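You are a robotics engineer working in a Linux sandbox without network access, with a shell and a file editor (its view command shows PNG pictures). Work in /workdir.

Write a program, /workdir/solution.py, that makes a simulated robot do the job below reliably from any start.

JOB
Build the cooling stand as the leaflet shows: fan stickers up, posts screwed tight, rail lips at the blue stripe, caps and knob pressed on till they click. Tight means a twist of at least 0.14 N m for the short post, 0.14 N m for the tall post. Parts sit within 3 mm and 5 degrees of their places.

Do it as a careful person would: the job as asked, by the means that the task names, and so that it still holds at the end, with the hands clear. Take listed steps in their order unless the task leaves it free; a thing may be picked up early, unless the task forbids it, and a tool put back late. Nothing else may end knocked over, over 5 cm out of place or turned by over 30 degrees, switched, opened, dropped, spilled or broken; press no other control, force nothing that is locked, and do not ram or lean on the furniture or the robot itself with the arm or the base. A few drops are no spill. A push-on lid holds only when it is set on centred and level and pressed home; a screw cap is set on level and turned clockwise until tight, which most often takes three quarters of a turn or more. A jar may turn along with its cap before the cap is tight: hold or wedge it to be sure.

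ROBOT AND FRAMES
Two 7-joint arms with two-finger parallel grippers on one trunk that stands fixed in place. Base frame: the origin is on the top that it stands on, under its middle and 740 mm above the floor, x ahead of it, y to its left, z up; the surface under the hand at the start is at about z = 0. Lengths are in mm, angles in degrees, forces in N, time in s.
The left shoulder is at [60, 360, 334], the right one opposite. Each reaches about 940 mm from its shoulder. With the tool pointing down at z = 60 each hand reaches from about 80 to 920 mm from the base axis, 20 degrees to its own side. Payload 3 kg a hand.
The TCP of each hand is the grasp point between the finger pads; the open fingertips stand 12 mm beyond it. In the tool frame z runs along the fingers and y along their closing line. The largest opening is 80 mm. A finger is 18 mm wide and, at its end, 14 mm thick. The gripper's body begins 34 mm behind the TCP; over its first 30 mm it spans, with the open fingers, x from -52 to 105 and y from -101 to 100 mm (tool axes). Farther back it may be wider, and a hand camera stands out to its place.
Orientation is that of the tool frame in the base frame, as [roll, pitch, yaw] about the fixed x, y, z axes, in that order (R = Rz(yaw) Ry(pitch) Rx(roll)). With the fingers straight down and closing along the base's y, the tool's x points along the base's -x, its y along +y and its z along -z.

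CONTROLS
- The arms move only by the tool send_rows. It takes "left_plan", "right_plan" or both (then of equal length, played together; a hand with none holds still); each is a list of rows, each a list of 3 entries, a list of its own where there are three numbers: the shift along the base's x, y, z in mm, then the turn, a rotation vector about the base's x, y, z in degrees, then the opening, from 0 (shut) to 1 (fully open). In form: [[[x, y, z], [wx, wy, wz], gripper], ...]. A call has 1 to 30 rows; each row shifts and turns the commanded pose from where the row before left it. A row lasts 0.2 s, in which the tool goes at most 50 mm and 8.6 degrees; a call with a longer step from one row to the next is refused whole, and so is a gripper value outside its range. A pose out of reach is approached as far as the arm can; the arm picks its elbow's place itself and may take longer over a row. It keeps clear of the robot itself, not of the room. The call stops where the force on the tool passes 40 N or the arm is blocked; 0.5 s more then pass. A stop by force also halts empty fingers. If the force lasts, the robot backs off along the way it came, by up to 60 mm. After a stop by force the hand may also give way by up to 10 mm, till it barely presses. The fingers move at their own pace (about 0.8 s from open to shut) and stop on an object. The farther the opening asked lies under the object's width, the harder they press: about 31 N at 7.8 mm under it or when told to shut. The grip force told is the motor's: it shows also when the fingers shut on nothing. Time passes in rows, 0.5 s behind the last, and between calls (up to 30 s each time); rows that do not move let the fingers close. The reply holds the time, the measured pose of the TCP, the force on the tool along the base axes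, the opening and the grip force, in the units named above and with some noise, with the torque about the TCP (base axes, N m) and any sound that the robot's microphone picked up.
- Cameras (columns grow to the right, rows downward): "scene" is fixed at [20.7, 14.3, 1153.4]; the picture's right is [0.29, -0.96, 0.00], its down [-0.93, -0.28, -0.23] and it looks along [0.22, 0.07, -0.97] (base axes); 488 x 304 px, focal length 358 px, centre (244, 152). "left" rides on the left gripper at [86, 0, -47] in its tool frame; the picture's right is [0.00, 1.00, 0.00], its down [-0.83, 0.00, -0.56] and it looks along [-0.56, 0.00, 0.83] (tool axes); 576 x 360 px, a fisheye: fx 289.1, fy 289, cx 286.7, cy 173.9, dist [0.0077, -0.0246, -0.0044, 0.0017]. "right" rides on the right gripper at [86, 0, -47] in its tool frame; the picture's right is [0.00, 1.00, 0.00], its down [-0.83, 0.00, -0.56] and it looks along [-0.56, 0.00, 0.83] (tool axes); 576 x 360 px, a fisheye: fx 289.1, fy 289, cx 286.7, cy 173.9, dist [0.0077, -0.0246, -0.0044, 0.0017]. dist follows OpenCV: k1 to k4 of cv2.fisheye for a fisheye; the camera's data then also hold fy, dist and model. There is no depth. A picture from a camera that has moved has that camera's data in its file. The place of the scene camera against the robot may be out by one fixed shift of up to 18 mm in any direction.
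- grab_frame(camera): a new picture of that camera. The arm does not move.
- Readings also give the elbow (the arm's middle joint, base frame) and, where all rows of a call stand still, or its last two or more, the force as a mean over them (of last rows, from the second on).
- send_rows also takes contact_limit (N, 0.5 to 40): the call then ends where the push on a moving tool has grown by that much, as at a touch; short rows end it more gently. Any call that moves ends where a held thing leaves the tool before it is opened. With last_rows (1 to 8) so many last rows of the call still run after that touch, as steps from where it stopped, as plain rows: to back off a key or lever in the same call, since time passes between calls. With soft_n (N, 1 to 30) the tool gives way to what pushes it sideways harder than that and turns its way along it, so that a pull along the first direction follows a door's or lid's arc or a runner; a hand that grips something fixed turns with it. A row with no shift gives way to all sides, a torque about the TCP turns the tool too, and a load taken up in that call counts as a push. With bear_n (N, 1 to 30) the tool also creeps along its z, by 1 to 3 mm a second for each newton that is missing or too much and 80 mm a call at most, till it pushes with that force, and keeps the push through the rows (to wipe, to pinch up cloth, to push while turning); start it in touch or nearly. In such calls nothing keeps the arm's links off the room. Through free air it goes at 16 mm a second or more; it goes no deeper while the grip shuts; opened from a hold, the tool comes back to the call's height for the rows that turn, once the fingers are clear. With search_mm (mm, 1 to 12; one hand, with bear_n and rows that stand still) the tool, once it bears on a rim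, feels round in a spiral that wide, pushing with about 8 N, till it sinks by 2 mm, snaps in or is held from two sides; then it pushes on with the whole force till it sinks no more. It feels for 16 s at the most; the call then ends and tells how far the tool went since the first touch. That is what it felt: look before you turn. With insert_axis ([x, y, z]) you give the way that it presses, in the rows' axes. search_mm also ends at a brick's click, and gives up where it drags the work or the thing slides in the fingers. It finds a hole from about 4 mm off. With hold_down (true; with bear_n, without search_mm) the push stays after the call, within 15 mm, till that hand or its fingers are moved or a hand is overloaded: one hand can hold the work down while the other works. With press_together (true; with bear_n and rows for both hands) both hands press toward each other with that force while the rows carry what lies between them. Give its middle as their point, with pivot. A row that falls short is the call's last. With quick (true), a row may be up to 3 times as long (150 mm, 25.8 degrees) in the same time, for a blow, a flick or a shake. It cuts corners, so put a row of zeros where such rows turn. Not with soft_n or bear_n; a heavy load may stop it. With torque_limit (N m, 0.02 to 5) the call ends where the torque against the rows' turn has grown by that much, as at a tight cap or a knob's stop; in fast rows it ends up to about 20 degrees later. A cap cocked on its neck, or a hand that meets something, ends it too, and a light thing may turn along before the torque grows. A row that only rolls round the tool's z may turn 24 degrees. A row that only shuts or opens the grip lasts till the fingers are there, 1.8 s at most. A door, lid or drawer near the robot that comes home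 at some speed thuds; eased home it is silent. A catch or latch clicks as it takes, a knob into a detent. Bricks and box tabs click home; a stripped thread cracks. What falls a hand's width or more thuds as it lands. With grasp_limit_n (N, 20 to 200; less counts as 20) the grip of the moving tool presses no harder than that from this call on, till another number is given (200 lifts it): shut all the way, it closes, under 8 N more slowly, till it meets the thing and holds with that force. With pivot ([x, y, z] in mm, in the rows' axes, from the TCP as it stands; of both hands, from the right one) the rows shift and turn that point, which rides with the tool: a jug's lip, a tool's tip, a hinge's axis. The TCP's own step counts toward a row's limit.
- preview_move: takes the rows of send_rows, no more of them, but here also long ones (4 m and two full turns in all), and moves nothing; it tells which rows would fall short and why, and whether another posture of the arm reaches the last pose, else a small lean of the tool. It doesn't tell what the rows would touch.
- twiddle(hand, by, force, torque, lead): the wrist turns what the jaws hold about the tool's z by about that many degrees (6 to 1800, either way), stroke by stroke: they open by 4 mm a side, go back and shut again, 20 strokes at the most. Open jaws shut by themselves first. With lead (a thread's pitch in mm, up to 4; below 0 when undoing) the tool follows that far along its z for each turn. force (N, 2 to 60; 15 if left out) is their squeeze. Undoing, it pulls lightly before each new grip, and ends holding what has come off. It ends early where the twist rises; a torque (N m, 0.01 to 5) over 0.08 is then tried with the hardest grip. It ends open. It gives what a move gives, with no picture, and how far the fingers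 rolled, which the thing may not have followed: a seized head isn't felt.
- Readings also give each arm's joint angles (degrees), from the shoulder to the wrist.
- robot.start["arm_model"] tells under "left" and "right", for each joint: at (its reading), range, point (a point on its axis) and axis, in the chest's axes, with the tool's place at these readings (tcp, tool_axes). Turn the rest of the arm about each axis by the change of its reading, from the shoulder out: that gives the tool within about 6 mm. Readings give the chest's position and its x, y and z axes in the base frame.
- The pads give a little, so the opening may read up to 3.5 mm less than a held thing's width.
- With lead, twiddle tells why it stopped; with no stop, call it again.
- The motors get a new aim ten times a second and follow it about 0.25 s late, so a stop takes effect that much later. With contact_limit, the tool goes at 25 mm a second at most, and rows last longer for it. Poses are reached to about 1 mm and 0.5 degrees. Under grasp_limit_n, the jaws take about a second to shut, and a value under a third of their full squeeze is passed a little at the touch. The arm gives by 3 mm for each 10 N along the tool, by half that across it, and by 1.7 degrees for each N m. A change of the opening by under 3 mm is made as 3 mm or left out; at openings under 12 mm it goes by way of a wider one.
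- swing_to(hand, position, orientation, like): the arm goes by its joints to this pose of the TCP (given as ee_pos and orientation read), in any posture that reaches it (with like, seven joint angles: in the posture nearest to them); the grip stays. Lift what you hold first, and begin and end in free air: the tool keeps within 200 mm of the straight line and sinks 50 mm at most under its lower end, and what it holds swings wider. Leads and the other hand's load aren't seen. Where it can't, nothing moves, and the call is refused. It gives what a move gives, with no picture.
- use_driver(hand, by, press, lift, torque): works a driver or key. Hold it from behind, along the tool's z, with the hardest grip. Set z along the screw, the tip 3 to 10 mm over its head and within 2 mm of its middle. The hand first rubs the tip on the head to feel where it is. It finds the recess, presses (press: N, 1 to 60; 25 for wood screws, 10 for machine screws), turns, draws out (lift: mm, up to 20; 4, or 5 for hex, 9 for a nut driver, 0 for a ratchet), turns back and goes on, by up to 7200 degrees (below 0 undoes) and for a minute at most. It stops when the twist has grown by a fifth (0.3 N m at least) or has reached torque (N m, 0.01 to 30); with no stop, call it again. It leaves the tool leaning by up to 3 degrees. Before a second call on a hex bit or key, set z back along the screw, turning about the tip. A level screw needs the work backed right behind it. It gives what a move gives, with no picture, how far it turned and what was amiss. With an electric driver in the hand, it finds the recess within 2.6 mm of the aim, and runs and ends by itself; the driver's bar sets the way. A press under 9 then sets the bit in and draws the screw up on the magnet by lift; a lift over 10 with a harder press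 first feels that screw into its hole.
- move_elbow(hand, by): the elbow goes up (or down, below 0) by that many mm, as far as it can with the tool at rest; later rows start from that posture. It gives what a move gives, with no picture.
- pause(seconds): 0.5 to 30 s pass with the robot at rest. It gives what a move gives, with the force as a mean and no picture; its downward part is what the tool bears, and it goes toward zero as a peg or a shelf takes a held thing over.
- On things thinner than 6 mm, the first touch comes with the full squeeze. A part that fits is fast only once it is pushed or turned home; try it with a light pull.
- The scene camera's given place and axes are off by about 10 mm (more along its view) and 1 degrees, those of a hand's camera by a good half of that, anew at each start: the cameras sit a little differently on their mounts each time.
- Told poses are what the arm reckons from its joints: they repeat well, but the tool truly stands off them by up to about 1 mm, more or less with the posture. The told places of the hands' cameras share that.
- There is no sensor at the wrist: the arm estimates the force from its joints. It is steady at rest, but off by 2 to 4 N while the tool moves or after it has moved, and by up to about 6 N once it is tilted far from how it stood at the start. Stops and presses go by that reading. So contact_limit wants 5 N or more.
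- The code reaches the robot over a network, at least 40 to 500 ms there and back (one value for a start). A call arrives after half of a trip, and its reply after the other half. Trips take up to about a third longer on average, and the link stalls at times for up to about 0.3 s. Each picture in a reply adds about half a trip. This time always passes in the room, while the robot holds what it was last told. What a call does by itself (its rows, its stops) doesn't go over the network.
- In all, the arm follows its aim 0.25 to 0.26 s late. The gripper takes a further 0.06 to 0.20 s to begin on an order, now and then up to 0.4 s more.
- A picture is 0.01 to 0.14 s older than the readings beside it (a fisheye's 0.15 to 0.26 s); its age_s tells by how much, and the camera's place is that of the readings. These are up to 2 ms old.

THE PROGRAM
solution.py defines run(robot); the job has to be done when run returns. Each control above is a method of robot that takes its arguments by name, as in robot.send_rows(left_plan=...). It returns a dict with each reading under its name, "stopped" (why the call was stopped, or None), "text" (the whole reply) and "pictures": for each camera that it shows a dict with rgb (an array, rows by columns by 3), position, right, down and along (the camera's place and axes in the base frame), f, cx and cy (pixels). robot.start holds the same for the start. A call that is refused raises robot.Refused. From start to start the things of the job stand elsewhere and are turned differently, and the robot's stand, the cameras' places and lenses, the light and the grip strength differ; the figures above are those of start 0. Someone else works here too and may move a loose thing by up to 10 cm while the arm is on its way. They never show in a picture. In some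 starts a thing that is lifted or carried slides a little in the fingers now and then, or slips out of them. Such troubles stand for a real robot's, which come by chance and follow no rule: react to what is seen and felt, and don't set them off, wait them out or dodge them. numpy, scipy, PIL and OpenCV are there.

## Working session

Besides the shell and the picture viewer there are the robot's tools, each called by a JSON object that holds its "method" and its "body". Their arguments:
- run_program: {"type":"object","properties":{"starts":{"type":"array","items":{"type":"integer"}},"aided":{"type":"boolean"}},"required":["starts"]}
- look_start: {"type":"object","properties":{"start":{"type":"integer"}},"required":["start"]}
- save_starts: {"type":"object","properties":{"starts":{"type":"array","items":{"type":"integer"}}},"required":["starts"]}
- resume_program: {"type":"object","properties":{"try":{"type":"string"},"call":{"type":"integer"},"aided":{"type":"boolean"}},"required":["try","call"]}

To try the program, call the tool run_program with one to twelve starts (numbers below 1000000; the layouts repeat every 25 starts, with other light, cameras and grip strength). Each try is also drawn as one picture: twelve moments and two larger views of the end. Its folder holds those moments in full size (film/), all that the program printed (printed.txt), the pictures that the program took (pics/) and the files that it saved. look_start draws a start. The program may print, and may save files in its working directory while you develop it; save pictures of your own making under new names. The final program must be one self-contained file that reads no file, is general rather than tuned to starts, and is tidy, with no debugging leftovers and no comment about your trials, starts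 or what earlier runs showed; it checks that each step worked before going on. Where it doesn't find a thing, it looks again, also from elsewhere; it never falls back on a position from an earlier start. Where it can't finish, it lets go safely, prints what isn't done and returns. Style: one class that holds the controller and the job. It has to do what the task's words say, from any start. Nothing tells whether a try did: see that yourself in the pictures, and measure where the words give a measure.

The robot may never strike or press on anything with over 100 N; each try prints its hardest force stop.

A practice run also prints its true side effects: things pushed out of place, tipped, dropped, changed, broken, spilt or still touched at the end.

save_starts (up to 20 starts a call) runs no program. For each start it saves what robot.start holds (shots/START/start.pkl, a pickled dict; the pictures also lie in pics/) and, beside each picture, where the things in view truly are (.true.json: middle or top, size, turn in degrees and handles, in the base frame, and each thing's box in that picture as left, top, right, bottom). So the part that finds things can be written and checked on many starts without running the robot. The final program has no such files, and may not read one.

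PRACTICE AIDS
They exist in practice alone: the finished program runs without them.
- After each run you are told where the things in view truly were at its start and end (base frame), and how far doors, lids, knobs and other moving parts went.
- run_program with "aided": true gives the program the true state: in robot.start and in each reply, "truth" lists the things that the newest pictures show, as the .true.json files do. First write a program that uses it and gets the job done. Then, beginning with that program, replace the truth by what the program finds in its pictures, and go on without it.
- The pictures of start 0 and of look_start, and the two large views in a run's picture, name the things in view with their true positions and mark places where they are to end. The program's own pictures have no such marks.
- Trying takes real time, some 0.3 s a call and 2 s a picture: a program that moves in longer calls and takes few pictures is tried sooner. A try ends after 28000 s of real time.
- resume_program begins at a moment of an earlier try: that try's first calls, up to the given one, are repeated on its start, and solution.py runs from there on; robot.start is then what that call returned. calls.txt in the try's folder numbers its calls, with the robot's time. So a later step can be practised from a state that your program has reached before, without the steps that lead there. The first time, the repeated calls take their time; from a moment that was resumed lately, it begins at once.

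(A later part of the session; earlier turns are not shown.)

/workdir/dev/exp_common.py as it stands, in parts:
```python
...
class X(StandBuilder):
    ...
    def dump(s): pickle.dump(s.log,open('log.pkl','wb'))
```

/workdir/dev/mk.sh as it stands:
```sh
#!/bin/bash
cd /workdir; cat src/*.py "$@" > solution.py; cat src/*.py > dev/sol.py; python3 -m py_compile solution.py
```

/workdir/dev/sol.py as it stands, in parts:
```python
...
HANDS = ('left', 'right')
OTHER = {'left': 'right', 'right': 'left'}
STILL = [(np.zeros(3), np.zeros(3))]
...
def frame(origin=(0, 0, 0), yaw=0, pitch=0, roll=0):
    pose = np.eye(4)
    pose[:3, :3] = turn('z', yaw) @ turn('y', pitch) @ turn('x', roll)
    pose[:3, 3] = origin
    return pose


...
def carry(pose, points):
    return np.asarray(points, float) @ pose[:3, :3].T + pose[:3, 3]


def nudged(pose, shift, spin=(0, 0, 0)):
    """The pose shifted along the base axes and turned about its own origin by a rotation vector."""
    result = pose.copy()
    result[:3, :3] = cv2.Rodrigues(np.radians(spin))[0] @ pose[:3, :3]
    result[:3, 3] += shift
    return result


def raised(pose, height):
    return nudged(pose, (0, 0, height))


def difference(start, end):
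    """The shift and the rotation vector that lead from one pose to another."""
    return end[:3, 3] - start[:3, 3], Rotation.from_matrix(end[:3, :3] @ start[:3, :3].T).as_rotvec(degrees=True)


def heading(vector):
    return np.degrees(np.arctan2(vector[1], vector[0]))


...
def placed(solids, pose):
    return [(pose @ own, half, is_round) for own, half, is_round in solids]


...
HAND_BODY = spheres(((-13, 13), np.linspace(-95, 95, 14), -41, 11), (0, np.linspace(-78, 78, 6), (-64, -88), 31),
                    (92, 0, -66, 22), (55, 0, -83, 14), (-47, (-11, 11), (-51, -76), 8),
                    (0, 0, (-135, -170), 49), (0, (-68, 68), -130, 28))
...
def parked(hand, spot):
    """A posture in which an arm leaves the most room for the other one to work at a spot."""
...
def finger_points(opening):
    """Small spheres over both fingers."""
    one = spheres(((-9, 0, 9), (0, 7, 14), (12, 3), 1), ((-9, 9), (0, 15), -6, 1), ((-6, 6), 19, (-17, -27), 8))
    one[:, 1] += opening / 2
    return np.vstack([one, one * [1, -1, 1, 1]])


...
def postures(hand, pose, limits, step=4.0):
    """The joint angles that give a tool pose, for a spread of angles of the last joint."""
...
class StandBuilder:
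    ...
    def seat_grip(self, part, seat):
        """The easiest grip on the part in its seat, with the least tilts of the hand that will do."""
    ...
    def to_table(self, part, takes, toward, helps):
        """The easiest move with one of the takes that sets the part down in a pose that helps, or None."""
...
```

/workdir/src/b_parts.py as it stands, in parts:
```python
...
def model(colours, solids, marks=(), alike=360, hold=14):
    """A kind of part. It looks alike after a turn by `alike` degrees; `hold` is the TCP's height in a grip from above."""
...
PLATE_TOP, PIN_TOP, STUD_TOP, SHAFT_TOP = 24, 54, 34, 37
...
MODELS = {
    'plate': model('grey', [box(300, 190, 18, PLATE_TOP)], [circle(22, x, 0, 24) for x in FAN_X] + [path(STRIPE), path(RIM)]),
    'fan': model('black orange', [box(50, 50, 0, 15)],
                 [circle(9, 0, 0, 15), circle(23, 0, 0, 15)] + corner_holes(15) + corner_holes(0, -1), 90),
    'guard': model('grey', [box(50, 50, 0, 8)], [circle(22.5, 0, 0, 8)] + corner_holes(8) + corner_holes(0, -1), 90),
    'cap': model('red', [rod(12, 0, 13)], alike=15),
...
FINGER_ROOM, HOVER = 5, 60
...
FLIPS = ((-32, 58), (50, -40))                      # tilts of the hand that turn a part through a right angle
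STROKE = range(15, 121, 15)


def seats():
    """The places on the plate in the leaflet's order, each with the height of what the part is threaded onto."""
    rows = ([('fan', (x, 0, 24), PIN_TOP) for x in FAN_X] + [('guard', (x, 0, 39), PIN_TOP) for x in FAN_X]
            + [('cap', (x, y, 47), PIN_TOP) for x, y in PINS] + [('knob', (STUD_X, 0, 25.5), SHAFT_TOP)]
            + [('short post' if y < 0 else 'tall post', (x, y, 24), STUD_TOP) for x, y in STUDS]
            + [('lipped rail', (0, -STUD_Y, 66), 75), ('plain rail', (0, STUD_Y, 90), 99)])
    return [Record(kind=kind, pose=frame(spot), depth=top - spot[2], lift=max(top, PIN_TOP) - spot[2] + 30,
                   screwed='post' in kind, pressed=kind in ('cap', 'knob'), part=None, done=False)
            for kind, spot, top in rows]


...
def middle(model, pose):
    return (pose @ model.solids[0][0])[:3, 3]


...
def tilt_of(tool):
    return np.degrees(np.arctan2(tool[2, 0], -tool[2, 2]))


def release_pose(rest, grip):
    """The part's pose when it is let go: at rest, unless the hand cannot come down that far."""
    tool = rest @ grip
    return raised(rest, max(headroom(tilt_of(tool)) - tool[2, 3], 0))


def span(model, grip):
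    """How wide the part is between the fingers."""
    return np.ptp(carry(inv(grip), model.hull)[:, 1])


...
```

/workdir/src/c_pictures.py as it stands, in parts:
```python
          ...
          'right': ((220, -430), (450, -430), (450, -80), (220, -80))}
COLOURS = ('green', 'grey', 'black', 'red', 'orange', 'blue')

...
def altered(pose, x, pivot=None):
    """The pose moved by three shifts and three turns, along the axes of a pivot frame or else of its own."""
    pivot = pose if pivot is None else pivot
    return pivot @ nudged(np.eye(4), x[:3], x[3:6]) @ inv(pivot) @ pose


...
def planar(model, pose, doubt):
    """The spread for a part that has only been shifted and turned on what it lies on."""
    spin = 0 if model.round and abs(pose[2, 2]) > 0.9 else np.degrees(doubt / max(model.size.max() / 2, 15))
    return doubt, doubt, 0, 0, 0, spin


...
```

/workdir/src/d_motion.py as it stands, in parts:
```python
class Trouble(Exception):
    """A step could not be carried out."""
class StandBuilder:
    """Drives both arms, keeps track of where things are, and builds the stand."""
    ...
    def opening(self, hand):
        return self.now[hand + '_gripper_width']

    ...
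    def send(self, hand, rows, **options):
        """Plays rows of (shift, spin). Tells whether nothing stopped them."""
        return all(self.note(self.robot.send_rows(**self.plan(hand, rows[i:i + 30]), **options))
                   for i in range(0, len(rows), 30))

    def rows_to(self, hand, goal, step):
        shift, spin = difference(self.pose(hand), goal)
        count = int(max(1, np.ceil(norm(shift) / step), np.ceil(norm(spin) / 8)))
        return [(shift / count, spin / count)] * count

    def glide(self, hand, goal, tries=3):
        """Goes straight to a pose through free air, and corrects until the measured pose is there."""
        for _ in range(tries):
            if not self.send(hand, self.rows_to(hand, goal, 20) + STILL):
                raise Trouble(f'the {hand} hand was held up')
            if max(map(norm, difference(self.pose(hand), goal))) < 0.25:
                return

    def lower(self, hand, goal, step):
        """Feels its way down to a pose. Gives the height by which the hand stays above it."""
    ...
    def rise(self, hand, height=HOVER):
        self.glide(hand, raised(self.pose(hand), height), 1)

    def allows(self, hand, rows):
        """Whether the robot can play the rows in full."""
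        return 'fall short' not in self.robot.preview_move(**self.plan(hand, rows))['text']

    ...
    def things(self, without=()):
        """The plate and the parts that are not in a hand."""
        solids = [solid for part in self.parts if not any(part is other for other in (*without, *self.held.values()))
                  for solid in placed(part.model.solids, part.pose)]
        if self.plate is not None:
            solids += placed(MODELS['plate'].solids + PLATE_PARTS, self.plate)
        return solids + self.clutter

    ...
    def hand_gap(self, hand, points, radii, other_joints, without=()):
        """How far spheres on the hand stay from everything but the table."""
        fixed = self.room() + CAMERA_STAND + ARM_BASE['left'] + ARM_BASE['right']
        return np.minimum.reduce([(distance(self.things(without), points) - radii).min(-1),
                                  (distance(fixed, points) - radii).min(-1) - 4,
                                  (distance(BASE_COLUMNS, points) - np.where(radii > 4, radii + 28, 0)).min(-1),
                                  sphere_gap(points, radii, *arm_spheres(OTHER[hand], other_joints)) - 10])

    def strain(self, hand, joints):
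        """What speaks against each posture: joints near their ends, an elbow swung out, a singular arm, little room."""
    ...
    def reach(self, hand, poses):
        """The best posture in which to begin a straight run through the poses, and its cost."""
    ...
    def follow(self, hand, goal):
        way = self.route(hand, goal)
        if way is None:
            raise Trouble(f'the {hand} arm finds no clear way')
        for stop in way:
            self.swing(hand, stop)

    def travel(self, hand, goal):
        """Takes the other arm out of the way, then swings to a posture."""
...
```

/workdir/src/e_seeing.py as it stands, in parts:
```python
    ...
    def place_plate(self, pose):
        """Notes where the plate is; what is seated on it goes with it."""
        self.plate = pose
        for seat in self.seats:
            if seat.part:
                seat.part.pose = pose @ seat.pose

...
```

View /workdir/m.png

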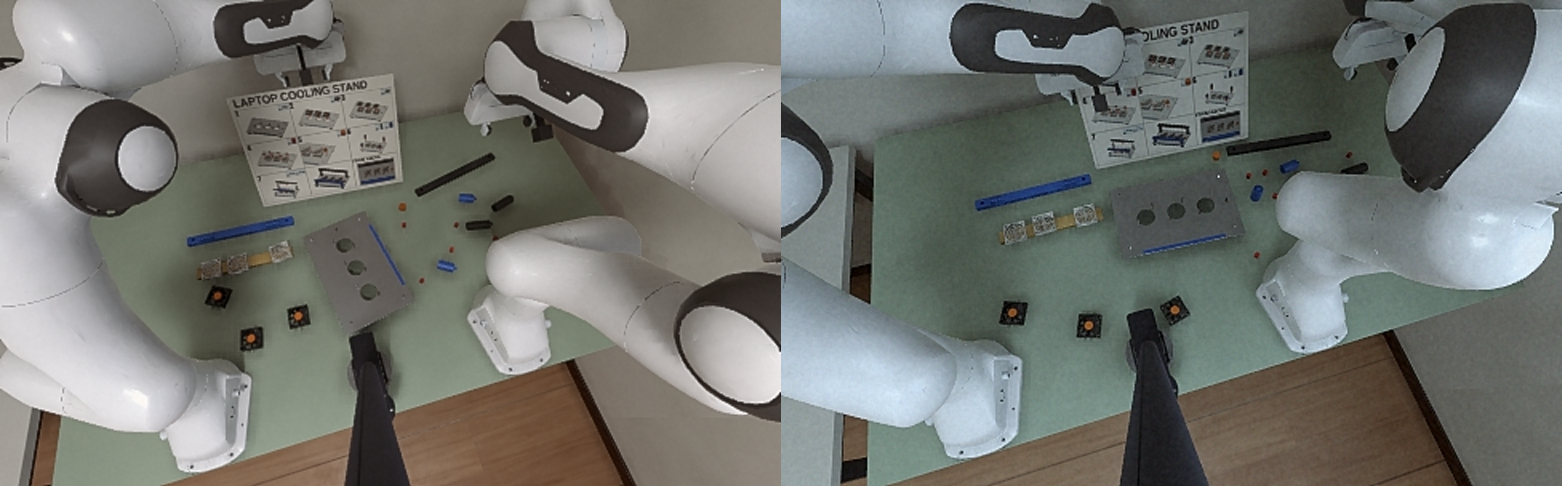

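```bash
cd /workdir && cat > src/g_handling.py <<'EOF'

    # ------------------------------------------------------------------------------------------ handling parts

    def come_over(self, hand, part, pose, grip, lift=HOVER):
        """Travels to the posture from which the hand comes straight down to its grip on the part at a pose."""
        self.stances = {}
        tool = pose @ grip
        joints = self.reach(hand, [raised(tool, lift), tool])[1]
        try:
            if joints is None:
                raise Trouble(f'the {hand} hand does not reach the {part.kind}')
            self.travel(hand, joints)
            if not self.allows(hand, self.rows_to(hand, tool, 10)):
                raise Trouble(f'the {hand} hand cannot come down with the {part.kind}')
        except Trouble:
            self.shunned.append((hand, tool))
            raise

    def close_on(self, hand, part, grip):
        """Comes down round the part and shuts the fingers on it."""
        tool = part.pose @ grip
        self.glide(hand, raised(tool, self.pose(hand)[2, 3] - tool[2, 3]))
        if self.lower(hand, raised(tool, 3), 4) > 2 or self.lower(hand, tool, 1.5) > 2:
            raise Trouble(f'the fingers met something over the {part.kind}')
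        self.glide(hand, tool)
        self.grip(hand, 0)
        if abs(self.opening(hand) + 1 - span(part.model, grip)) > 3:
            raise Trouble(f'the fingers did not shut on the {part.kind}')

    def pick_up(self, hand, part, grip):
        self.grip(hand, span(part.model, grip) + 2 * FINGER_ROOM)
        self.come_over(hand, part, part.pose, grip)
        fit = fit_pose([self.look(hand)], part.model, part.pose, planar(part.model, part.pose, 3),
                       blockers=self.things([part]))
        if fit.score < 0.25:
            raise Trouble(f'the {part.kind} is no longer where it was')
        part.pose = fit.pose
        self.close_on(hand, part, grip)
        part.grasp, part.width = inv(self.pose(hand)) @ part.pose, self.opening(hand)
        part.grasp[1, 3] = inv(grip)[1, 3]
        self.held[hand] = part
        self.rise(hand)

    def find_in_hand(self, hand, view):
        """Measures how the held part sits in the fingers, for it may have slid. Tells whether it was seen there."""
        part = self.held[hand]
        pivot = view.tool @ frame(middle(part.model, part.grasp))
        fit = fit_pose([view], part.model, view.tool @ part.grasp, (2.5, 0.5, 2.5, 0.4, 3, 0.4), pivot)
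        if fit.share > 0.5:
            part.grasp = inv(view.tool) @ fit.pose
        return fit.share > 0.5

    def find_seat(self, seat, view, load=()):
        """Finds the plate afresh in a close picture, and gives its pose as it appears round the seat."""
        pivot = frame(carry(self.plate, (*seat.pose[:2, 3], PLATE_TOP)))
        others = [solid for part in self.parts if part.seated for solid in placed(part.model.solids, part.pose)]
        fit = fit_pose([view], MODELS['plate'], self.plate, (2, 2, 0.7, 0.05, 0.05, 0.6), pivot, others + list(load))
        if fit.share < 0.5:
            raise Trouble('the plate is no longer where it was')
        self.place_plate(frame((*fit.pose[:2, 3], 0), heading(fit.pose[:, 0])))
        return fit.pose

    def let_go(self, hand):
        """Opens the fingers a little and draws the hand up."""
        self.held[hand] = None
        if not self.jaws[hand]:
            self.grip(hand, self.opening(hand) + 1 + 2 * FINGER_ROOM)
        if self.pose(hand)[2, 3] < 150:
            self.rise(hand)

    def set_down(self, hand, rest):
        """Sets the held part down in a pose on the table."""
        part = self.held[hand]
        self.come_over(hand, part, release_pose(rest, inv(part.grasp)), inv(part.grasp))
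        seen = self.find_in_hand(hand, self.look(hand))
        tool = release_pose(rest, inv(part.grasp)) @ inv(part.grasp)
        self.glide(hand, raised(tool, HOVER))
        height = self.lower(hand, raised(tool, 6), 4)
        if (height + 6 if height > 2 else self.lower(hand, raised(tool, -0.7), 1.2)) > (5 if seen else 20):
            self.taken_spots.append(rest[:2, 3])
            raise Trouble(f'something is in the way of setting the {part.kind} down')
        part.pose = rest
        self.let_go(hand)

    def thread_on(self, hand, seat, end):
        """Lowers the held part onto its pins, stud or pegs. The end pose is given in the plate's frame."""
        part = self.held[hand]
        self.come_over(hand, part, self.plate @ end, inv(part.grasp), seat.lift)
        for height in (seat.lift, seat.depth + 6):
            view = self.look(hand)
            if not self.find_in_hand(hand, view):
                raise Trouble(f'the {part.kind} is out of place in the fingers')
            load = placed(part.model.solids, view.tool @ part.grasp)
            home = self.find_seat(seat, view, load) @ end @ inv(part.grasp)
            self.glide(hand, raised(home, height))
            self.lower(hand, raised(home, seat.depth + (6 if height == seat.lift else 2.5)), 4)
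        self.glide(hand, raised(home, seat.depth + 2))
        self.clicked = False
        if self.lower(hand, raised(home, -1), 1.3) - 1 > seat.proud:
            self.send(hand, STILL * 10, bear_n=28 if seat.pressed else 10, search_mm=4, insert_axis=DOWN)
            if not self.clicked and self.lower(hand, nudged(self.pose(hand), (0, 0, home[2, 3] - 1 - self.pose(hand)[2, 3])), 1.3) - 1 > seat.proud:
                raise Trouble(f'the {part.kind} would not go onto its place')
        part.pose, part.seated, seat.part = self.plate @ end, True, part

    def check_seat(self, hand, seat, proud):
        """Looks whether the part sits in its seat, no higher than given."""
        view, part = self.look(hand), seat.part
        pose = self.find_seat(seat, view) @ inv(self.plate) @ part.pose
        fit = fit_pose([view], part.model, pose, (1, 1, 2, 0.5, 0.5, 0.5), blockers=self.things([part]))
        return fit.share > 0.35 and norm(fit.x[:2]) < 3 and fit.x[2] < proud

    def press(self, hand):
        """Presses straight down till a click is heard."""
        for force in (24, 30):
            if not self.clicked:
                self.send(hand, STILL * 8, bear_n=force, insert_axis=DOWN)
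        return self.clicked

    def press_with_fingertips(self, seat):
        """Presses a cap or the knob home with the shut fingers."""
        part, take = seat.part, self.seat_grip(seat.part, seat)
        tool = part.pose @ take.grip
        tool[2, 3] = part.pose[2, 3] + part.model.size[2] + 12
        self.grip(take.hand, 0)
        self.come_over(take.hand, part, part.pose, inv(part.pose) @ tool)
        self.find_seat(seat, self.look(take.hand))
        self.clicked = False
        self.lower(take.hand, raised(tool, 14), 4)
        self.lower(take.hand, raised(tool, -2), 1.3)
        pressed = self.press(take.hand)
        self.let_go(take.hand)
        return pressed

    def turning_room(self, hand, part, axis, side):
        """How far the hand can turn round a post's axis, in one direction."""
        tool, joints, angle = self.pose(hand), self.joints(hand), 0
        shape = np.vstack([HAND_BODY, finger_points(part.model.size[0] + 2 * FINGER_ROOM)])
        while angle < 120:
            pose = altered(tool, (0, 0, 0, 0, 0, side * (angle + 15)), axis)
            options = postures(hand, pose, self.limits)
            if not len(options):
                break
            nearest = options[norm(options - joints, axis=1).argmin()]
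            gap = self.hand_gap(hand, carry(pose, shape[:, :3])[None], shape[:, 3], self.joints(OTHER[hand]), [part])
            if norm(nearest - joints) > 45 or gap[0] < 1 or self.strain(hand, nearest[None])[0] > 14:
                break
            joints, angle = nearest, angle + 15
        while angle and not self.allows(hand, self.rows_round(hand, axis, side * angle)):
            angle -= 15
        return angle

    def rows_round(self, hand, axis, angle):
        poses = [altered(self.pose(hand), (0, 0, 0, 0, 0, part), axis)
                 for part in np.linspace(0, angle, int(np.ceil(abs(angle) / 7.5)) + 1)]
        return [difference(*pair) for pair in zip(poses, poses[1:])]

    def twist(self, hand):
        """The torque about the vertical, as a mean of some readings at rest."""
        return np.mean([self.send(hand, STILL) and self.now[hand + '_torque'][2] for _ in range(2)])

    def stroke(self, hand, axis, angle):
        """Turns the post in the fingers clockwise, opens them, and gives the twist that it bore at the end."""
        if not self.send(hand, self.rows_round(hand, axis, -angle) + STILL, torque_limit=0.25):
            self.send(hand, self.rows_round(hand, axis, -2.5) + STILL)
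        loaded = self.twist(hand)
        self.held[hand] = None
        self.grip(hand, self.opening(hand) + 1 + 2 * FINGER_ROOM)
        return loaded - self.twist(hand)

    def screw_tight(self, seat):
        """Turns a post that stands on its stud, stroke by stroke, till it has twice borne more than the twist asked."""
        part, take = seat.part, self.seat_grip(seat.part, seat)
        hand = take.hand
        self.grip(hand, part.model.size[0] + 2 * FINGER_ROOM)
        self.come_over(hand, part, part.pose, take.grip, seat.lift)
        self.find_seat(seat, self.look(hand))
        self.close_on(hand, part, raised(take.grip, 2))
        axis, turned, proofs = frame(part.pose[:3, 3]), 0, 0
        angle = self.turning_room(hand, part, axis, -1)
        start = self.pose(hand)
        while proofs < 2 and turned < 2500:
            if angle < 15:
                self.shunned.append((hand, start))
                raise Trouble(f'there is no room to turn the {part.kind}')
            proofs = proofs + 1 if self.stroke(hand, axis, angle) > TIGHT + 0.06 else 0
            back = difference(self.pose(hand), start)[1][2]
            turned += back
            if proofs < 2:
                self.send(hand, self.rows_round(hand, axis, back) + STILL)
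                self.glide(hand, start)
                self.grip(hand, 0)
                if abs(self.opening(hand) + 1 - part.model.size[0]) > 3:
                    raise Trouble(f'the fingers did not shut on the {part.kind}')
        self.let_go(hand)
        return proofs == 2 and self.check_seat(hand, seat, 2)
EOF
cat > src/h_job.py <<'EOF'

    # ------------------------------------------------------------------------------------------ the job

    def fill(self, seat):
        """Brings a part to the seat, by way of the table where one grip will not do."""
        for _ in range(6):
            move = self.next_move(seat)
            self.pick_up(move.hand, move.part, move.grip)
            if move.rest is None:
                break
            self.set_down(move.hand, move.rest)
        else:
            raise Trouble(f'no {seat.kind} could be brought within reach')
        hand, part = move.hand, move.part
        self.thread_on(hand, seat, move.end)
        fast = self.press(hand) if seat.pressed else not seat.screwed
        if seat.screwed:
            axis = frame((self.pose(hand) @ part.grasp)[:3, 3])
            self.stroke(hand, axis, self.turning_room(hand, part, axis, -1))
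        self.let_go(hand)
        if not self.check_seat(hand, seat, seat.proud + 1):
            part.seated, seat.part = False, None
            raise Trouble(f'the {seat.kind} is not in its place')
        seat.done = fast

    def finish(self, seat):
        if not seat.part:
            self.fill(seat)
        if not seat.done:
            seat.done = self.screw_tight(seat) if seat.screwed else self.press_with_fingertips(seat)
        if not seat.done:
            raise Trouble(f'the {seat.kind} is not fast')

    def put_away(self, hand):
        """Sets the held part down where it came from, or else on a free spot."""
        part = self.held[hand]
        rest = part.pose
        for _ in range(4):
            try:
                if self.pose(hand)[2, 3] < 150:
                    self.rise(hand)
                if rest is not None:
                    return self.set_down(hand, rest)
            except Trouble as trouble:
                print(trouble)
            if self.held[hand] is None:
                return
            grip = inv(part.grasp)
            take = Record(cost=0, hand=hand, grip=grip, tilt=tilt_of(part.pose @ grip))
            move = self.to_table(part, [take], part.pose[:3, 3], lambda pose: True)
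            rest = move and move.rest
        self.lower(hand, raised(self.pose(hand), 14 - self.pose(hand)[2, 3]), 4)

    def clear_hands(self):
        for hand in HANDS:
            try:
                if self.held[hand] is not None and not self.held[hand].seated:
                    self.put_away(hand)
                self.let_go(hand)
            except Trouble as trouble:
                print(trouble)

    def build(self):
        """Works through the seats in order. After any trouble it clears its hands and looks over the table anew."""
        troubles, surveyed = 0, False
        for seat in self.seats:
            for attempt in range(ATTEMPTS):
                try:
                    if not surveyed:
                        self.survey(SURVEY_SHIFTS[attempt % len(SURVEY_SHIFTS)])
                        surveyed = True
                    self.finish(seat)
                    break
                except Trouble as trouble:
                    print(trouble)
                    surveyed = False
                    self.clear_hands()
            if not seat.done:
                break
        for hand in HANDS:
            try:
                self.follow(hand, parked(hand, np.array([600, 0])))
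            except Trouble as trouble:
                print(trouble)
        left = [seat.kind for seat in self.seats if not seat.done]
        print('Not done: ' + ', '.join(left) if left else 'The stand is built.')


def run(robot):
    StandBuilder(robot).build()
EOF
python3 - <<'EOF'
def sub(fn, old, new):
    s=open(fn).read(); assert s.count(old)==1,(fn,old,s.count(old)); open(fn,'w').write(s.replace(old,new))
b='/workdir/src/b_parts.py'
sub(b,"STROKE = range(15, 121, 15)\n","STROKE = range(15, 121, 15)\nTIGHT, ATTEMPTS, DOWN = 0.14, 7, [0, 0, -1]\n")
sub(b,"screwed='post' in kind,","proud=6.5 if 'post' in kind else 3.5 if kind in ('cap', 'knob') else 2.5,\n                   screwed='post' in kind,")
sub('/workdir/src/c_pictures.py',"COLOURS = (","SURVEY_SHIFTS = ((0, 0), (0, 0), (-60, 60), (40, -70), (-60, -70), (40, 60))\nCOLOURS = (")
e='/workdir/src/e_seeing.py'
sub(e,"seat.part.pose = pose @ seat.pose","seat.part.pose = pose @ seat.end")
g='/workdir/src/g_handling.py'
sub(g,"part.pose, part.seated, seat.part = self.plate @ end, True, part","part.pose, part.seated, seat.part, seat.end = self.plate @ end, True, part, end")
sub(g,"        part, take = seat.part, self.seat_grip(seat.part, seat)\n        tool = part.pose @ take.grip","        part, take = seat.part, self.seat_grip(seat.part, seat)\n        part.pose, seat.end = self.plate @ seat.pose, seat.pose\n        tool = part.pose @ take.grip")
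sub(g,"        hand = take.hand\n","        hand, part.pose, seat.end = take.hand, self.plate @ seat.pose, seat.pose\n")
EOF
cat > dev/dbg.py <<'EOF'


import pickle, time, traceback, sys
np.set_printoptions(suppress=True,precision=1,linewidth=190)
LOG=open('debug.log','w')
def log(*a): print(*a,file=LOG,flush=True)
class Logger:
    def __init__(s,robot): s.robot=robot; s.start=robot.start; s.Refused=robot.Refused; s.n=0; s.last=None
    def __getattr__(s,name):
        def call(**k):
            s.n+=1; d={a:(b if not a.endswith('plan') else (len(b),np.sum([x[0] for x in b],0).round(1).tolist(),np.sum([x[1] for x in b],0).round(1).tolist(),round(b[-1][2],2))) for a,b in k.items()}
            d={a:np.round(b).astype(int).tolist() if isinstance(b,list) else b for a,b in d.items()}
            head=f"  #{s.n} {name} {' '.join(f'{a[:6]}={b}' for a,b in d.items())}"
            try: r=getattr(s.robot,name)(**k)
            except s.Refused as e: log(head,'REFUSED',e); raise
            h=k.get('hand') or ('left' if 'left_plan' in k else 'right')
            if name=='grab_frame': s.last=r
            if h+'_ee_pos' in r:
                extra=[l for l in r['text'].split('\n') if not l.startswith(('left_','right_','chest','t:','left joints','right joints'))]
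                log(head,f"-> t{r['t']} {r[h+'_ee_pos']} {r[h+'_orientation']} F{r[h+'_contact_force']} T{r[h+'_torque'][2]} w{r[h+'_gripper_width']} g{r[h+'_grip_force']} q{np.round(r[h+'_joint angles']).astype(int).tolist()} {' | '.join(extra)}")
            else: log(head, r['text'][:300] if 'fall short' in r.get('text','') else '')
            return r
        return call
_fit=fit_pose
KIND={id(m):k for k,m in MODELS.items()}
FITS=[]
def fit_pose(views,model,pose,spread,pivot=None,blockers=()):
    f=_fit(views,model,pose,spread,pivot,blockers); who=sys._getframe(1).f_code.co_name
    if who not in ('find_parts','calibrate','<genexpr>'):
        log(f' fit {who} {KIND[id(model)]} v{getattr(views[0],"n",0)} x{f.x} d{f.doubt[:3]} share {f.share:.2f} n{f.count} fill {f.filled:.2f}')
        FITS.append((who,[v.n for v in views],KIND[id(model)],pose,spread,pivot,list(blockers),f.pose))
    return f
VIEWS=[]
class Dbg(StandBuilder):
    def look(s,hand):
        v=super().look(hand); v.n=len(VIEWS); v.hand=hand; VIEWS.append(v); log(f' view {v.n}')
        if len(VIEWS)>40: o=VIEWS[-40]; VIEWS[-40]=slim(o)
        return v
    def survey(s,*a):
        super().survey(*a); log('SURVEY plate',s.plate[:2,3],round(heading(s.plate[:,0]),1),'edges',s.edges,'leaflet',None if s.leaflet is None else (s.leaflet[:2,3],round(heading(s.leaflet[:,0]))),[(p.kind,middle(p.model,p.pose).round().astype(int).tolist(),round(p.pose[2,2])) for p in s.parts if not p.seated])
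    def next_move(s,seat):
        m=super().next_move(seat); log(f'MOVE #{s.robot.n} {m.part.kind} at',m.part.pose[:3,3],m.hand,f'cost {m.cost:.0f} tilt {tilt_of(m.part.pose@m.grip):.0f}','to seat' if m.rest is None else 'to table',seat.pose[:3,3] if m.rest is None else m.rest[:3,3]); return m
    def stroke(s,h,axis,angle):
        t=super().stroke(h,axis,angle); log(f' stroke {angle} twist {t:.2f}'); return t
    def clear_hands(s):
        log(f'TROUBLE #{s.robot.n} v{len(VIEWS)-1}',sys.exc_info()[1]); super().clear_hands()
def slim(v):
    d={k:x for k,x in vars(v).items() if k not in ('colours','gradients')}; d['rgb']=d['rgb'].astype(np.uint8); return d
def run(robot):
    s=Dbg(Logger(robot)); t0=time.time()
    try: s.build()
    finally:
        log('END',s.now['t'],f'{time.time()-t0:.0f}s real',s.robot.n,'calls')
        V=[v if isinstance(v,dict) else slim(v) for v in VIEWS]
        for v in V: v['rgb']=cv2.imencode('.png',v['rgb'])[1]
        pickle.dump(dict(views=V,fits=FITS,tint=s.tint,mount=s.mount),open('dump.pkl','wb'))
EOF
dev/mk.sh dev/dbg.py; df -h /workdir | tail -1; du -sh runs
```

```text
/dev/vda        252G  1.9G   80G   3% /
406M	runs
```

{"method": "run_program", "body": {"starts": [22,1,13]}}

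```text
start 22: the program ran to its end; ended at 3379 s after 2581 calls; force stops 0; side effects: none; picture: runs/018_start22/film.png
truly, at the start (base frame, mm): cooler plate middle [294.0, 94.0, 27.0], turned -96.0 degrees; small fan middle [205.0, 312.0, 8.0], turned 128.0 degrees; fan guard middle [360.0, 320.0, 16.0], turned -90.0 degrees; small fan middle [294.0, 342.0, 8.0], turned -91.0 degrees; fan guard middle [360.0, 405.0, 16.0], turned -90.0 degrees; small fan middle [289.0, 483.0, 8.0], turned 9.0 degrees; fan guard middle [363.0, 479.0, 16.0], turned -87.0 degrees; lipped rail middle [426.0, 417.0, 14.0], turned -89.0 degrees; plain rail middle [450.0, -240.0, 7.0], turned -86.0 degrees; pin cap middle [254.0, -93.0, 7.0], turned -143.0 degrees; pin cap middle [284.0, -145.0, 7.0], turned -172.0 degrees; pin cap middle [281.0, -208.0, 7.0], turned 20.0 degrees; pin cap middle [258.0, -259.0, 7.0], turned -90.0 degrees; short post middle [375.0, -116.0, 13.0], turned 175.0 degrees; short post middle [357.0, -177.0, 13.0], turned 112.0 degrees; tall post middle [342.0, -261.0, 13.0], turned -50.0 degrees
truly, at the end (base frame, mm): cooler plate middle [290.0, 94.0, 27.0], turned -97.0 degrees; small fan middle [282.0, 19.0, 32.0], turned 84.0 degrees; fan guard middle [299.0, 168.0, 43.0], turned 173.0 degrees; small fan middle [299.0, 168.0, 32.0], turned -97.0 degrees; fan guard middle [290.0, 94.0, 43.0], turned 173.0 degrees; small fan middle [289.0, 93.0, 32.0], turned 83.0 degrees; fan guard middle [282.0, 19.0, 43.0], turned 173.0 degrees; lipped rail middle [219.0, 102.0, 80.0], turned -96.0 degrees; plain rail middle [361.0, 86.0, 97.0], turned -96.0 degrees; pin cap middle [281.0, 190.0, 54.0], turned 150.0 degrees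; pin cap middle [272.0, 116.0, 54.0], turned 135.0 degrees; pin cap middle [316.0, 146.0, 54.0], turned 17.0 degrees; pin cap middle [307.0, 72.0, 54.0], turned -91.0 degrees; pin cap middle [299.0, -3.0, 54.0], turned 163.0 degrees; pin cap middle [264.0, 41.0, 54.0], turned -36.0 degrees; short post middle [233.0, 229.0, 50.0], turned -125.0 degrees
the fan is no longer where it was
the right hand was held up
the left hand cannot come down with the short post
the right arm would not swing: it found no way there; nothing moved
the left hand was held up
the left hand was held up
the left hand was held up
the left arm would not swing: it found no way there; nothing moved
The stand is built.

start 1: the program ran to its end; ended at 1722 s after 1115 calls; force stops 0; side effects: none; picture: runs/018_start1/film.png
truly, at the start (base frame, mm): cooler plate middle [256.0, 40.0, 27.0], turned 173.0 degrees; small fan middle [158.0, 265.0, 8.0], turned 60.0 degrees; fan guard middle [360.0, 270.0, 16.0], turned -90.0 degrees; small fan middle [278.0, 383.0, 8.0], turned -47.0 degrees; fan guard middle [358.0, 368.0, 16.0], turned -88.0 degrees; fan guard middle [360.0, 440.0, 16.0], turned -90.0 degrees; lipped rail middle [528.0, 346.0, 14.0], turned -112.0 degrees; plain rail middle [440.0, -275.0, 7.0], turned -90.0 degrees; pin cap middle [290.0, -216.0, 7.0], turned -32.0 degrees; pin cap middle [325.0, -433.0, 7.0], turned 15.0 degrees; short post middle [354.0, -201.0, 13.0], turned -90.0 degrees; short post middle [291.0, -150.0, 26.0], turned -76.0 degrees; tall post middle [357.0, -330.0, 13.0], turned 177.0 degrees; tall post middle [226.0, -411.0, 13.0], turned -11.0 degrees; speed knob middle [365.0, -113.0, 8.0], turned -103.0 degrees; leaflet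 middle [582.0, -36.0, 133.0], turned -91.0 degrees
truly, at the end (base frame, mm): cooler plate middle [252.0, 43.0, 27.0], turned 173.0 degrees; small fan middle [177.0, 52.0, 32.0], turned -97.0 degrees; fan guard middle [327.0, 34.0, 43.0], turned 173.0 degrees; small fan middle [327.0, 35.0, 32.0], turned -97.0 degrees; fan guard middle [252.0, 43.0, 43.0], turned 173.0 degrees; small fan middle [251.0, 43.0, 32.0], turned 83.0 degrees; fan guard middle [396.0, 42.0, 28.0], turned -147.0 degrees; lipped rail middle [500.0, 359.0, 14.0], turned 60.0 degrees; plain rail middle [499.0, -361.0, 7.0], turned 30.0 degrees; pin cap middle [290.0, -216.0, 7.0], turned -32.0 degrees; pin cap middle [183.0, -221.0, 7.0], turned -14.0 degrees; pin cap middle [221.0, -193.0, 7.0], turned 92.0 degrees; pin cap middle [325.0, -433.0, 7.0], turned 15.0 degrees; short post middle [354.0, -201.0, 13.0], turned -90.0 degrees; short post middle [291.0, -150.0, 26.0], turned -76.0 degrees; tall post middle [357.0, -330.0, 13.0], turned 177.0 degrees
the right arm would not swing: it found no way there; nothing moved
the fan is out of place in the fingers
the guard slipped out of the right hand
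the guard would not go onto its place
the guard would not go onto its place
the guard slipped out of the left hand
the guard is no longer where it was
the knob slipped out of the left hand
no guard could be brought within reach
Not done: guard, guard, cap, cap, cap, cap, cap, cap, knob, short post, short post, tall post, tall post, lipped rail, plain rail

start 13: the program ran to its end; ended at 1564 s after 836 calls; force stops 0; side effects: none; picture: runs/018_start13/film.png
truly, at the start (base frame, mm): cooler plate middle [303.0, 49.0, 27.0], turned -91.0 degrees; small fan middle [249.0, 273.0, 8.0], turned -82.0 degrees; fan guard middle [360.0, 267.0, 16.0], turned -92.0 degrees; small fan middle [254.0, 366.0, 8.0], turned -96.0 degrees; fan guard middle [358.0, 370.0, 16.0], turned -89.0 degrees; small fan middle [241.0, 485.0, 8.0], turned -71.0 degrees; fan guard middle [360.0, 440.0, 16.0], turned -90.0 degrees; lipped rail middle [454.0, 378.0, 14.0], turned -89.0 degrees; plain rail middle [575.0, -243.0, 7.0], turned -67.0 degrees; pin cap middle [314.0, -144.0, 7.0], turned -2.0 degrees; pin cap middle [352.0, -178.0, 7.0], turned -154.0 degrees; short post middle [208.0, -176.0, 26.0], turned -82.0 degrees; short post middle [449.0, -255.0, 13.0], turned 62.0 degrees; tall post middle [395.0, -359.0, 13.0], turned 101.0 degrees; tall post middle [313.0, -423.0, 13.0], turned -74.0 degrees; speed knob middle [288.0, -207.0, 8.0], turned 177.0 degrees
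truly, at the end (base frame, mm): cooler plate middle [303.0, 49.0, 27.0], turned -91.0 degrees; small fan middle [304.0, 123.0, 32.0], turned -91.0 degrees; fan guard middle [304.0, 124.0, 43.0], turned 179.0 degrees; small fan middle [302.0, 49.0, 32.0], turned 89.0 degrees; fan guard middle [303.0, 49.0, 43.0], turned 179.0 degrees; small fan middle [301.0, -26.0, 32.0], turned -1.0 degrees; fan guard middle [302.0, -27.0, 43.0], turned 179.0 degrees; lipped rail middle [454.0, 378.0, 14.0], turned -89.0 degrees; plain rail middle [575.0, -243.0, 7.0], turned -67.0 degrees; pin cap middle [324.0, 103.0, 54.0], turned -33.0 degrees; pin cap middle [283.0, 69.0, 54.0], turned -102.0 degrees; pin cap middle [285.0, 144.0, 54.0], turned -93.0 degrees; pin cap middle [322.0, 28.0, 54.0], turned -169.0 degrees; pin cap middle [-9.0, -186.0, 7.0], turned -39.0 degrees; pin cap middle [281.0, -6.0, 54.0], turned 162.0 degrees; short post middle [208.0, -176.0, 26.0], turned -82.0 degrees
the cap is out of place in the fingers
the right hand was held up
the fingers did not shut on the cap
the right arm finds no clear way
the right arm finds no clear way
the right arm finds no clear way
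the right arm finds no clear way
the right arm finds no clear way
the right arm finds no clear way
Not done: cap, knob, short post, short post, tall post, tall post, lipped rail, plain rail
```

```bash
cd /workdir
ls runs/018_start22 | head -20; du -sh runs/018_start22; grep -E "^(MOVE|TROUBLE|END)" runs/018_start22/debug.log | cut -c1-150
```

```text
calls.txt
debug.log
dump.pkl
film
film.png
pics
printed.txt
solution.py
84M	runs/018_start22
MOVE #64 fan at [293.7 342.1   0.3] right cost 6 tilt -0 to seat [-75.   0.  24.]
MOVE #104 fan at [289.1 482.9   0.3] left cost 13 tilt -0 to seat [ 0.  0. 24.]
MOVE #151 fan at [204.4 311.6   0.3] right cost 7 tilt -15 to table [440.   90.    0.3]
TROUBLE #162 v26 the fan is no longer where it was
MOVE #195 fan at [283.  347.3   0.3] right cost 7 tilt -0 to seat [75.  0. 24.]
MOVE #235 guard at [359.8 319.9  12.6] right cost 2 tilt -0 to seat [-75.   0.  39.]
MOVE #274 guard at [359.6 404.9  12.3] left cost 8 tilt -0 to seat [ 0.  0. 39.]
MOVE #321 guard at [362.6 478.3  12.3] left cost 7 tilt -0 to seat [75.  0. 39.]
MOVE #363 cap at [254.3 -93.8   0.3] right cost 9 tilt -0 to seat [-95. -20.  47.]
MOVE #410 cap at [ 284.  -145.2    0.3] left cost 9 tilt -0 to seat [-55.  20.  47.]
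MOVE #454 cap at [ 140.5 -100.6    0.3] right cost 10 tilt -0 to seat [-20. -20.  47.]
MOVE #502 cap at [ 281.3 -208.6    0.3] left cost 7 tilt -0 to seat [20. 20. 47.]
MOVE #548 cap at [ 258.  -259.7    0.3] left cost 7 tilt -0 to seat [ 55. -20.  47.]
MOVE #588 cap at [ 180.1 -306.     0.3] left cost 2 tilt -30 to table [ 260.  -120.     0.3]
MOVE #616 cap at [ 260.  -120.     0.3] left cost 6 tilt -0 to seat [95. 20. 47.]
MOVE #656 knob at [ 324.6 -120.4    0.3] left cost 4 tilt -0 to seat [128.    0.   25.5]
MOVE #692 short post at [ 400.7 -117.9   12.8] left cost 10 tilt -32 to table [ 294.2 -117.6    0.3]
TROUBLE #712 v81 the left hand cannot come down with the short post
MOVE #759 short post at [ 291.6 -116.1    0.3] right cost 3 tilt -0 to seat [-128.  -72.   24.]
MOVE #1266 short post at [ 366.3 -201.4   12.8] right cost 2 tilt 50 to table [ 284.4 -150.     0.3]
TROUBLE #1274 v95 the left arm would not swing: it found no way there; nothing moved
MOVE #1308 short post at [ 366.3 -201.3   12.8] left cost 5 tilt 50 to table [ 285.2 -147.2    0.3]
MOVE #1340 short post at [ 285.2 -147.2    0.3] left cost 1 tilt -0 to seat [128. -72.  24.]
MOVE #1602 tall post at [ 317.7 -232.6   12.8] right cost 2 tilt -32 to table [ 317.6 -184.2    0.3]
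MOVE #1634 tall post at [ 317.6 -184.2    0.3] left cost 3 tilt -0 to seat [-128.   72.   24.]
MOVE #1897 tall post at [ 369.7 -429.3   12.8] left cost 1 tilt -32 to table [ 324.8 -180.     0.3]
MOVE #1931 tall post at [ 324.8 -180.     0.3] left cost 1 tilt -0 to seat [128.  72.  24.]
MOVE #2499 lipped rail at [426.4 416.5   0.3] left cost 7 tilt -0 to seat [  0. -72.  66.]
MOVE #2537 plain rail at [ 450.1 -239.8    0.3] right cost 1 tilt -0 to seat [ 0. 72. 90.]
END 3379.2 2761s real 2581 calls
```

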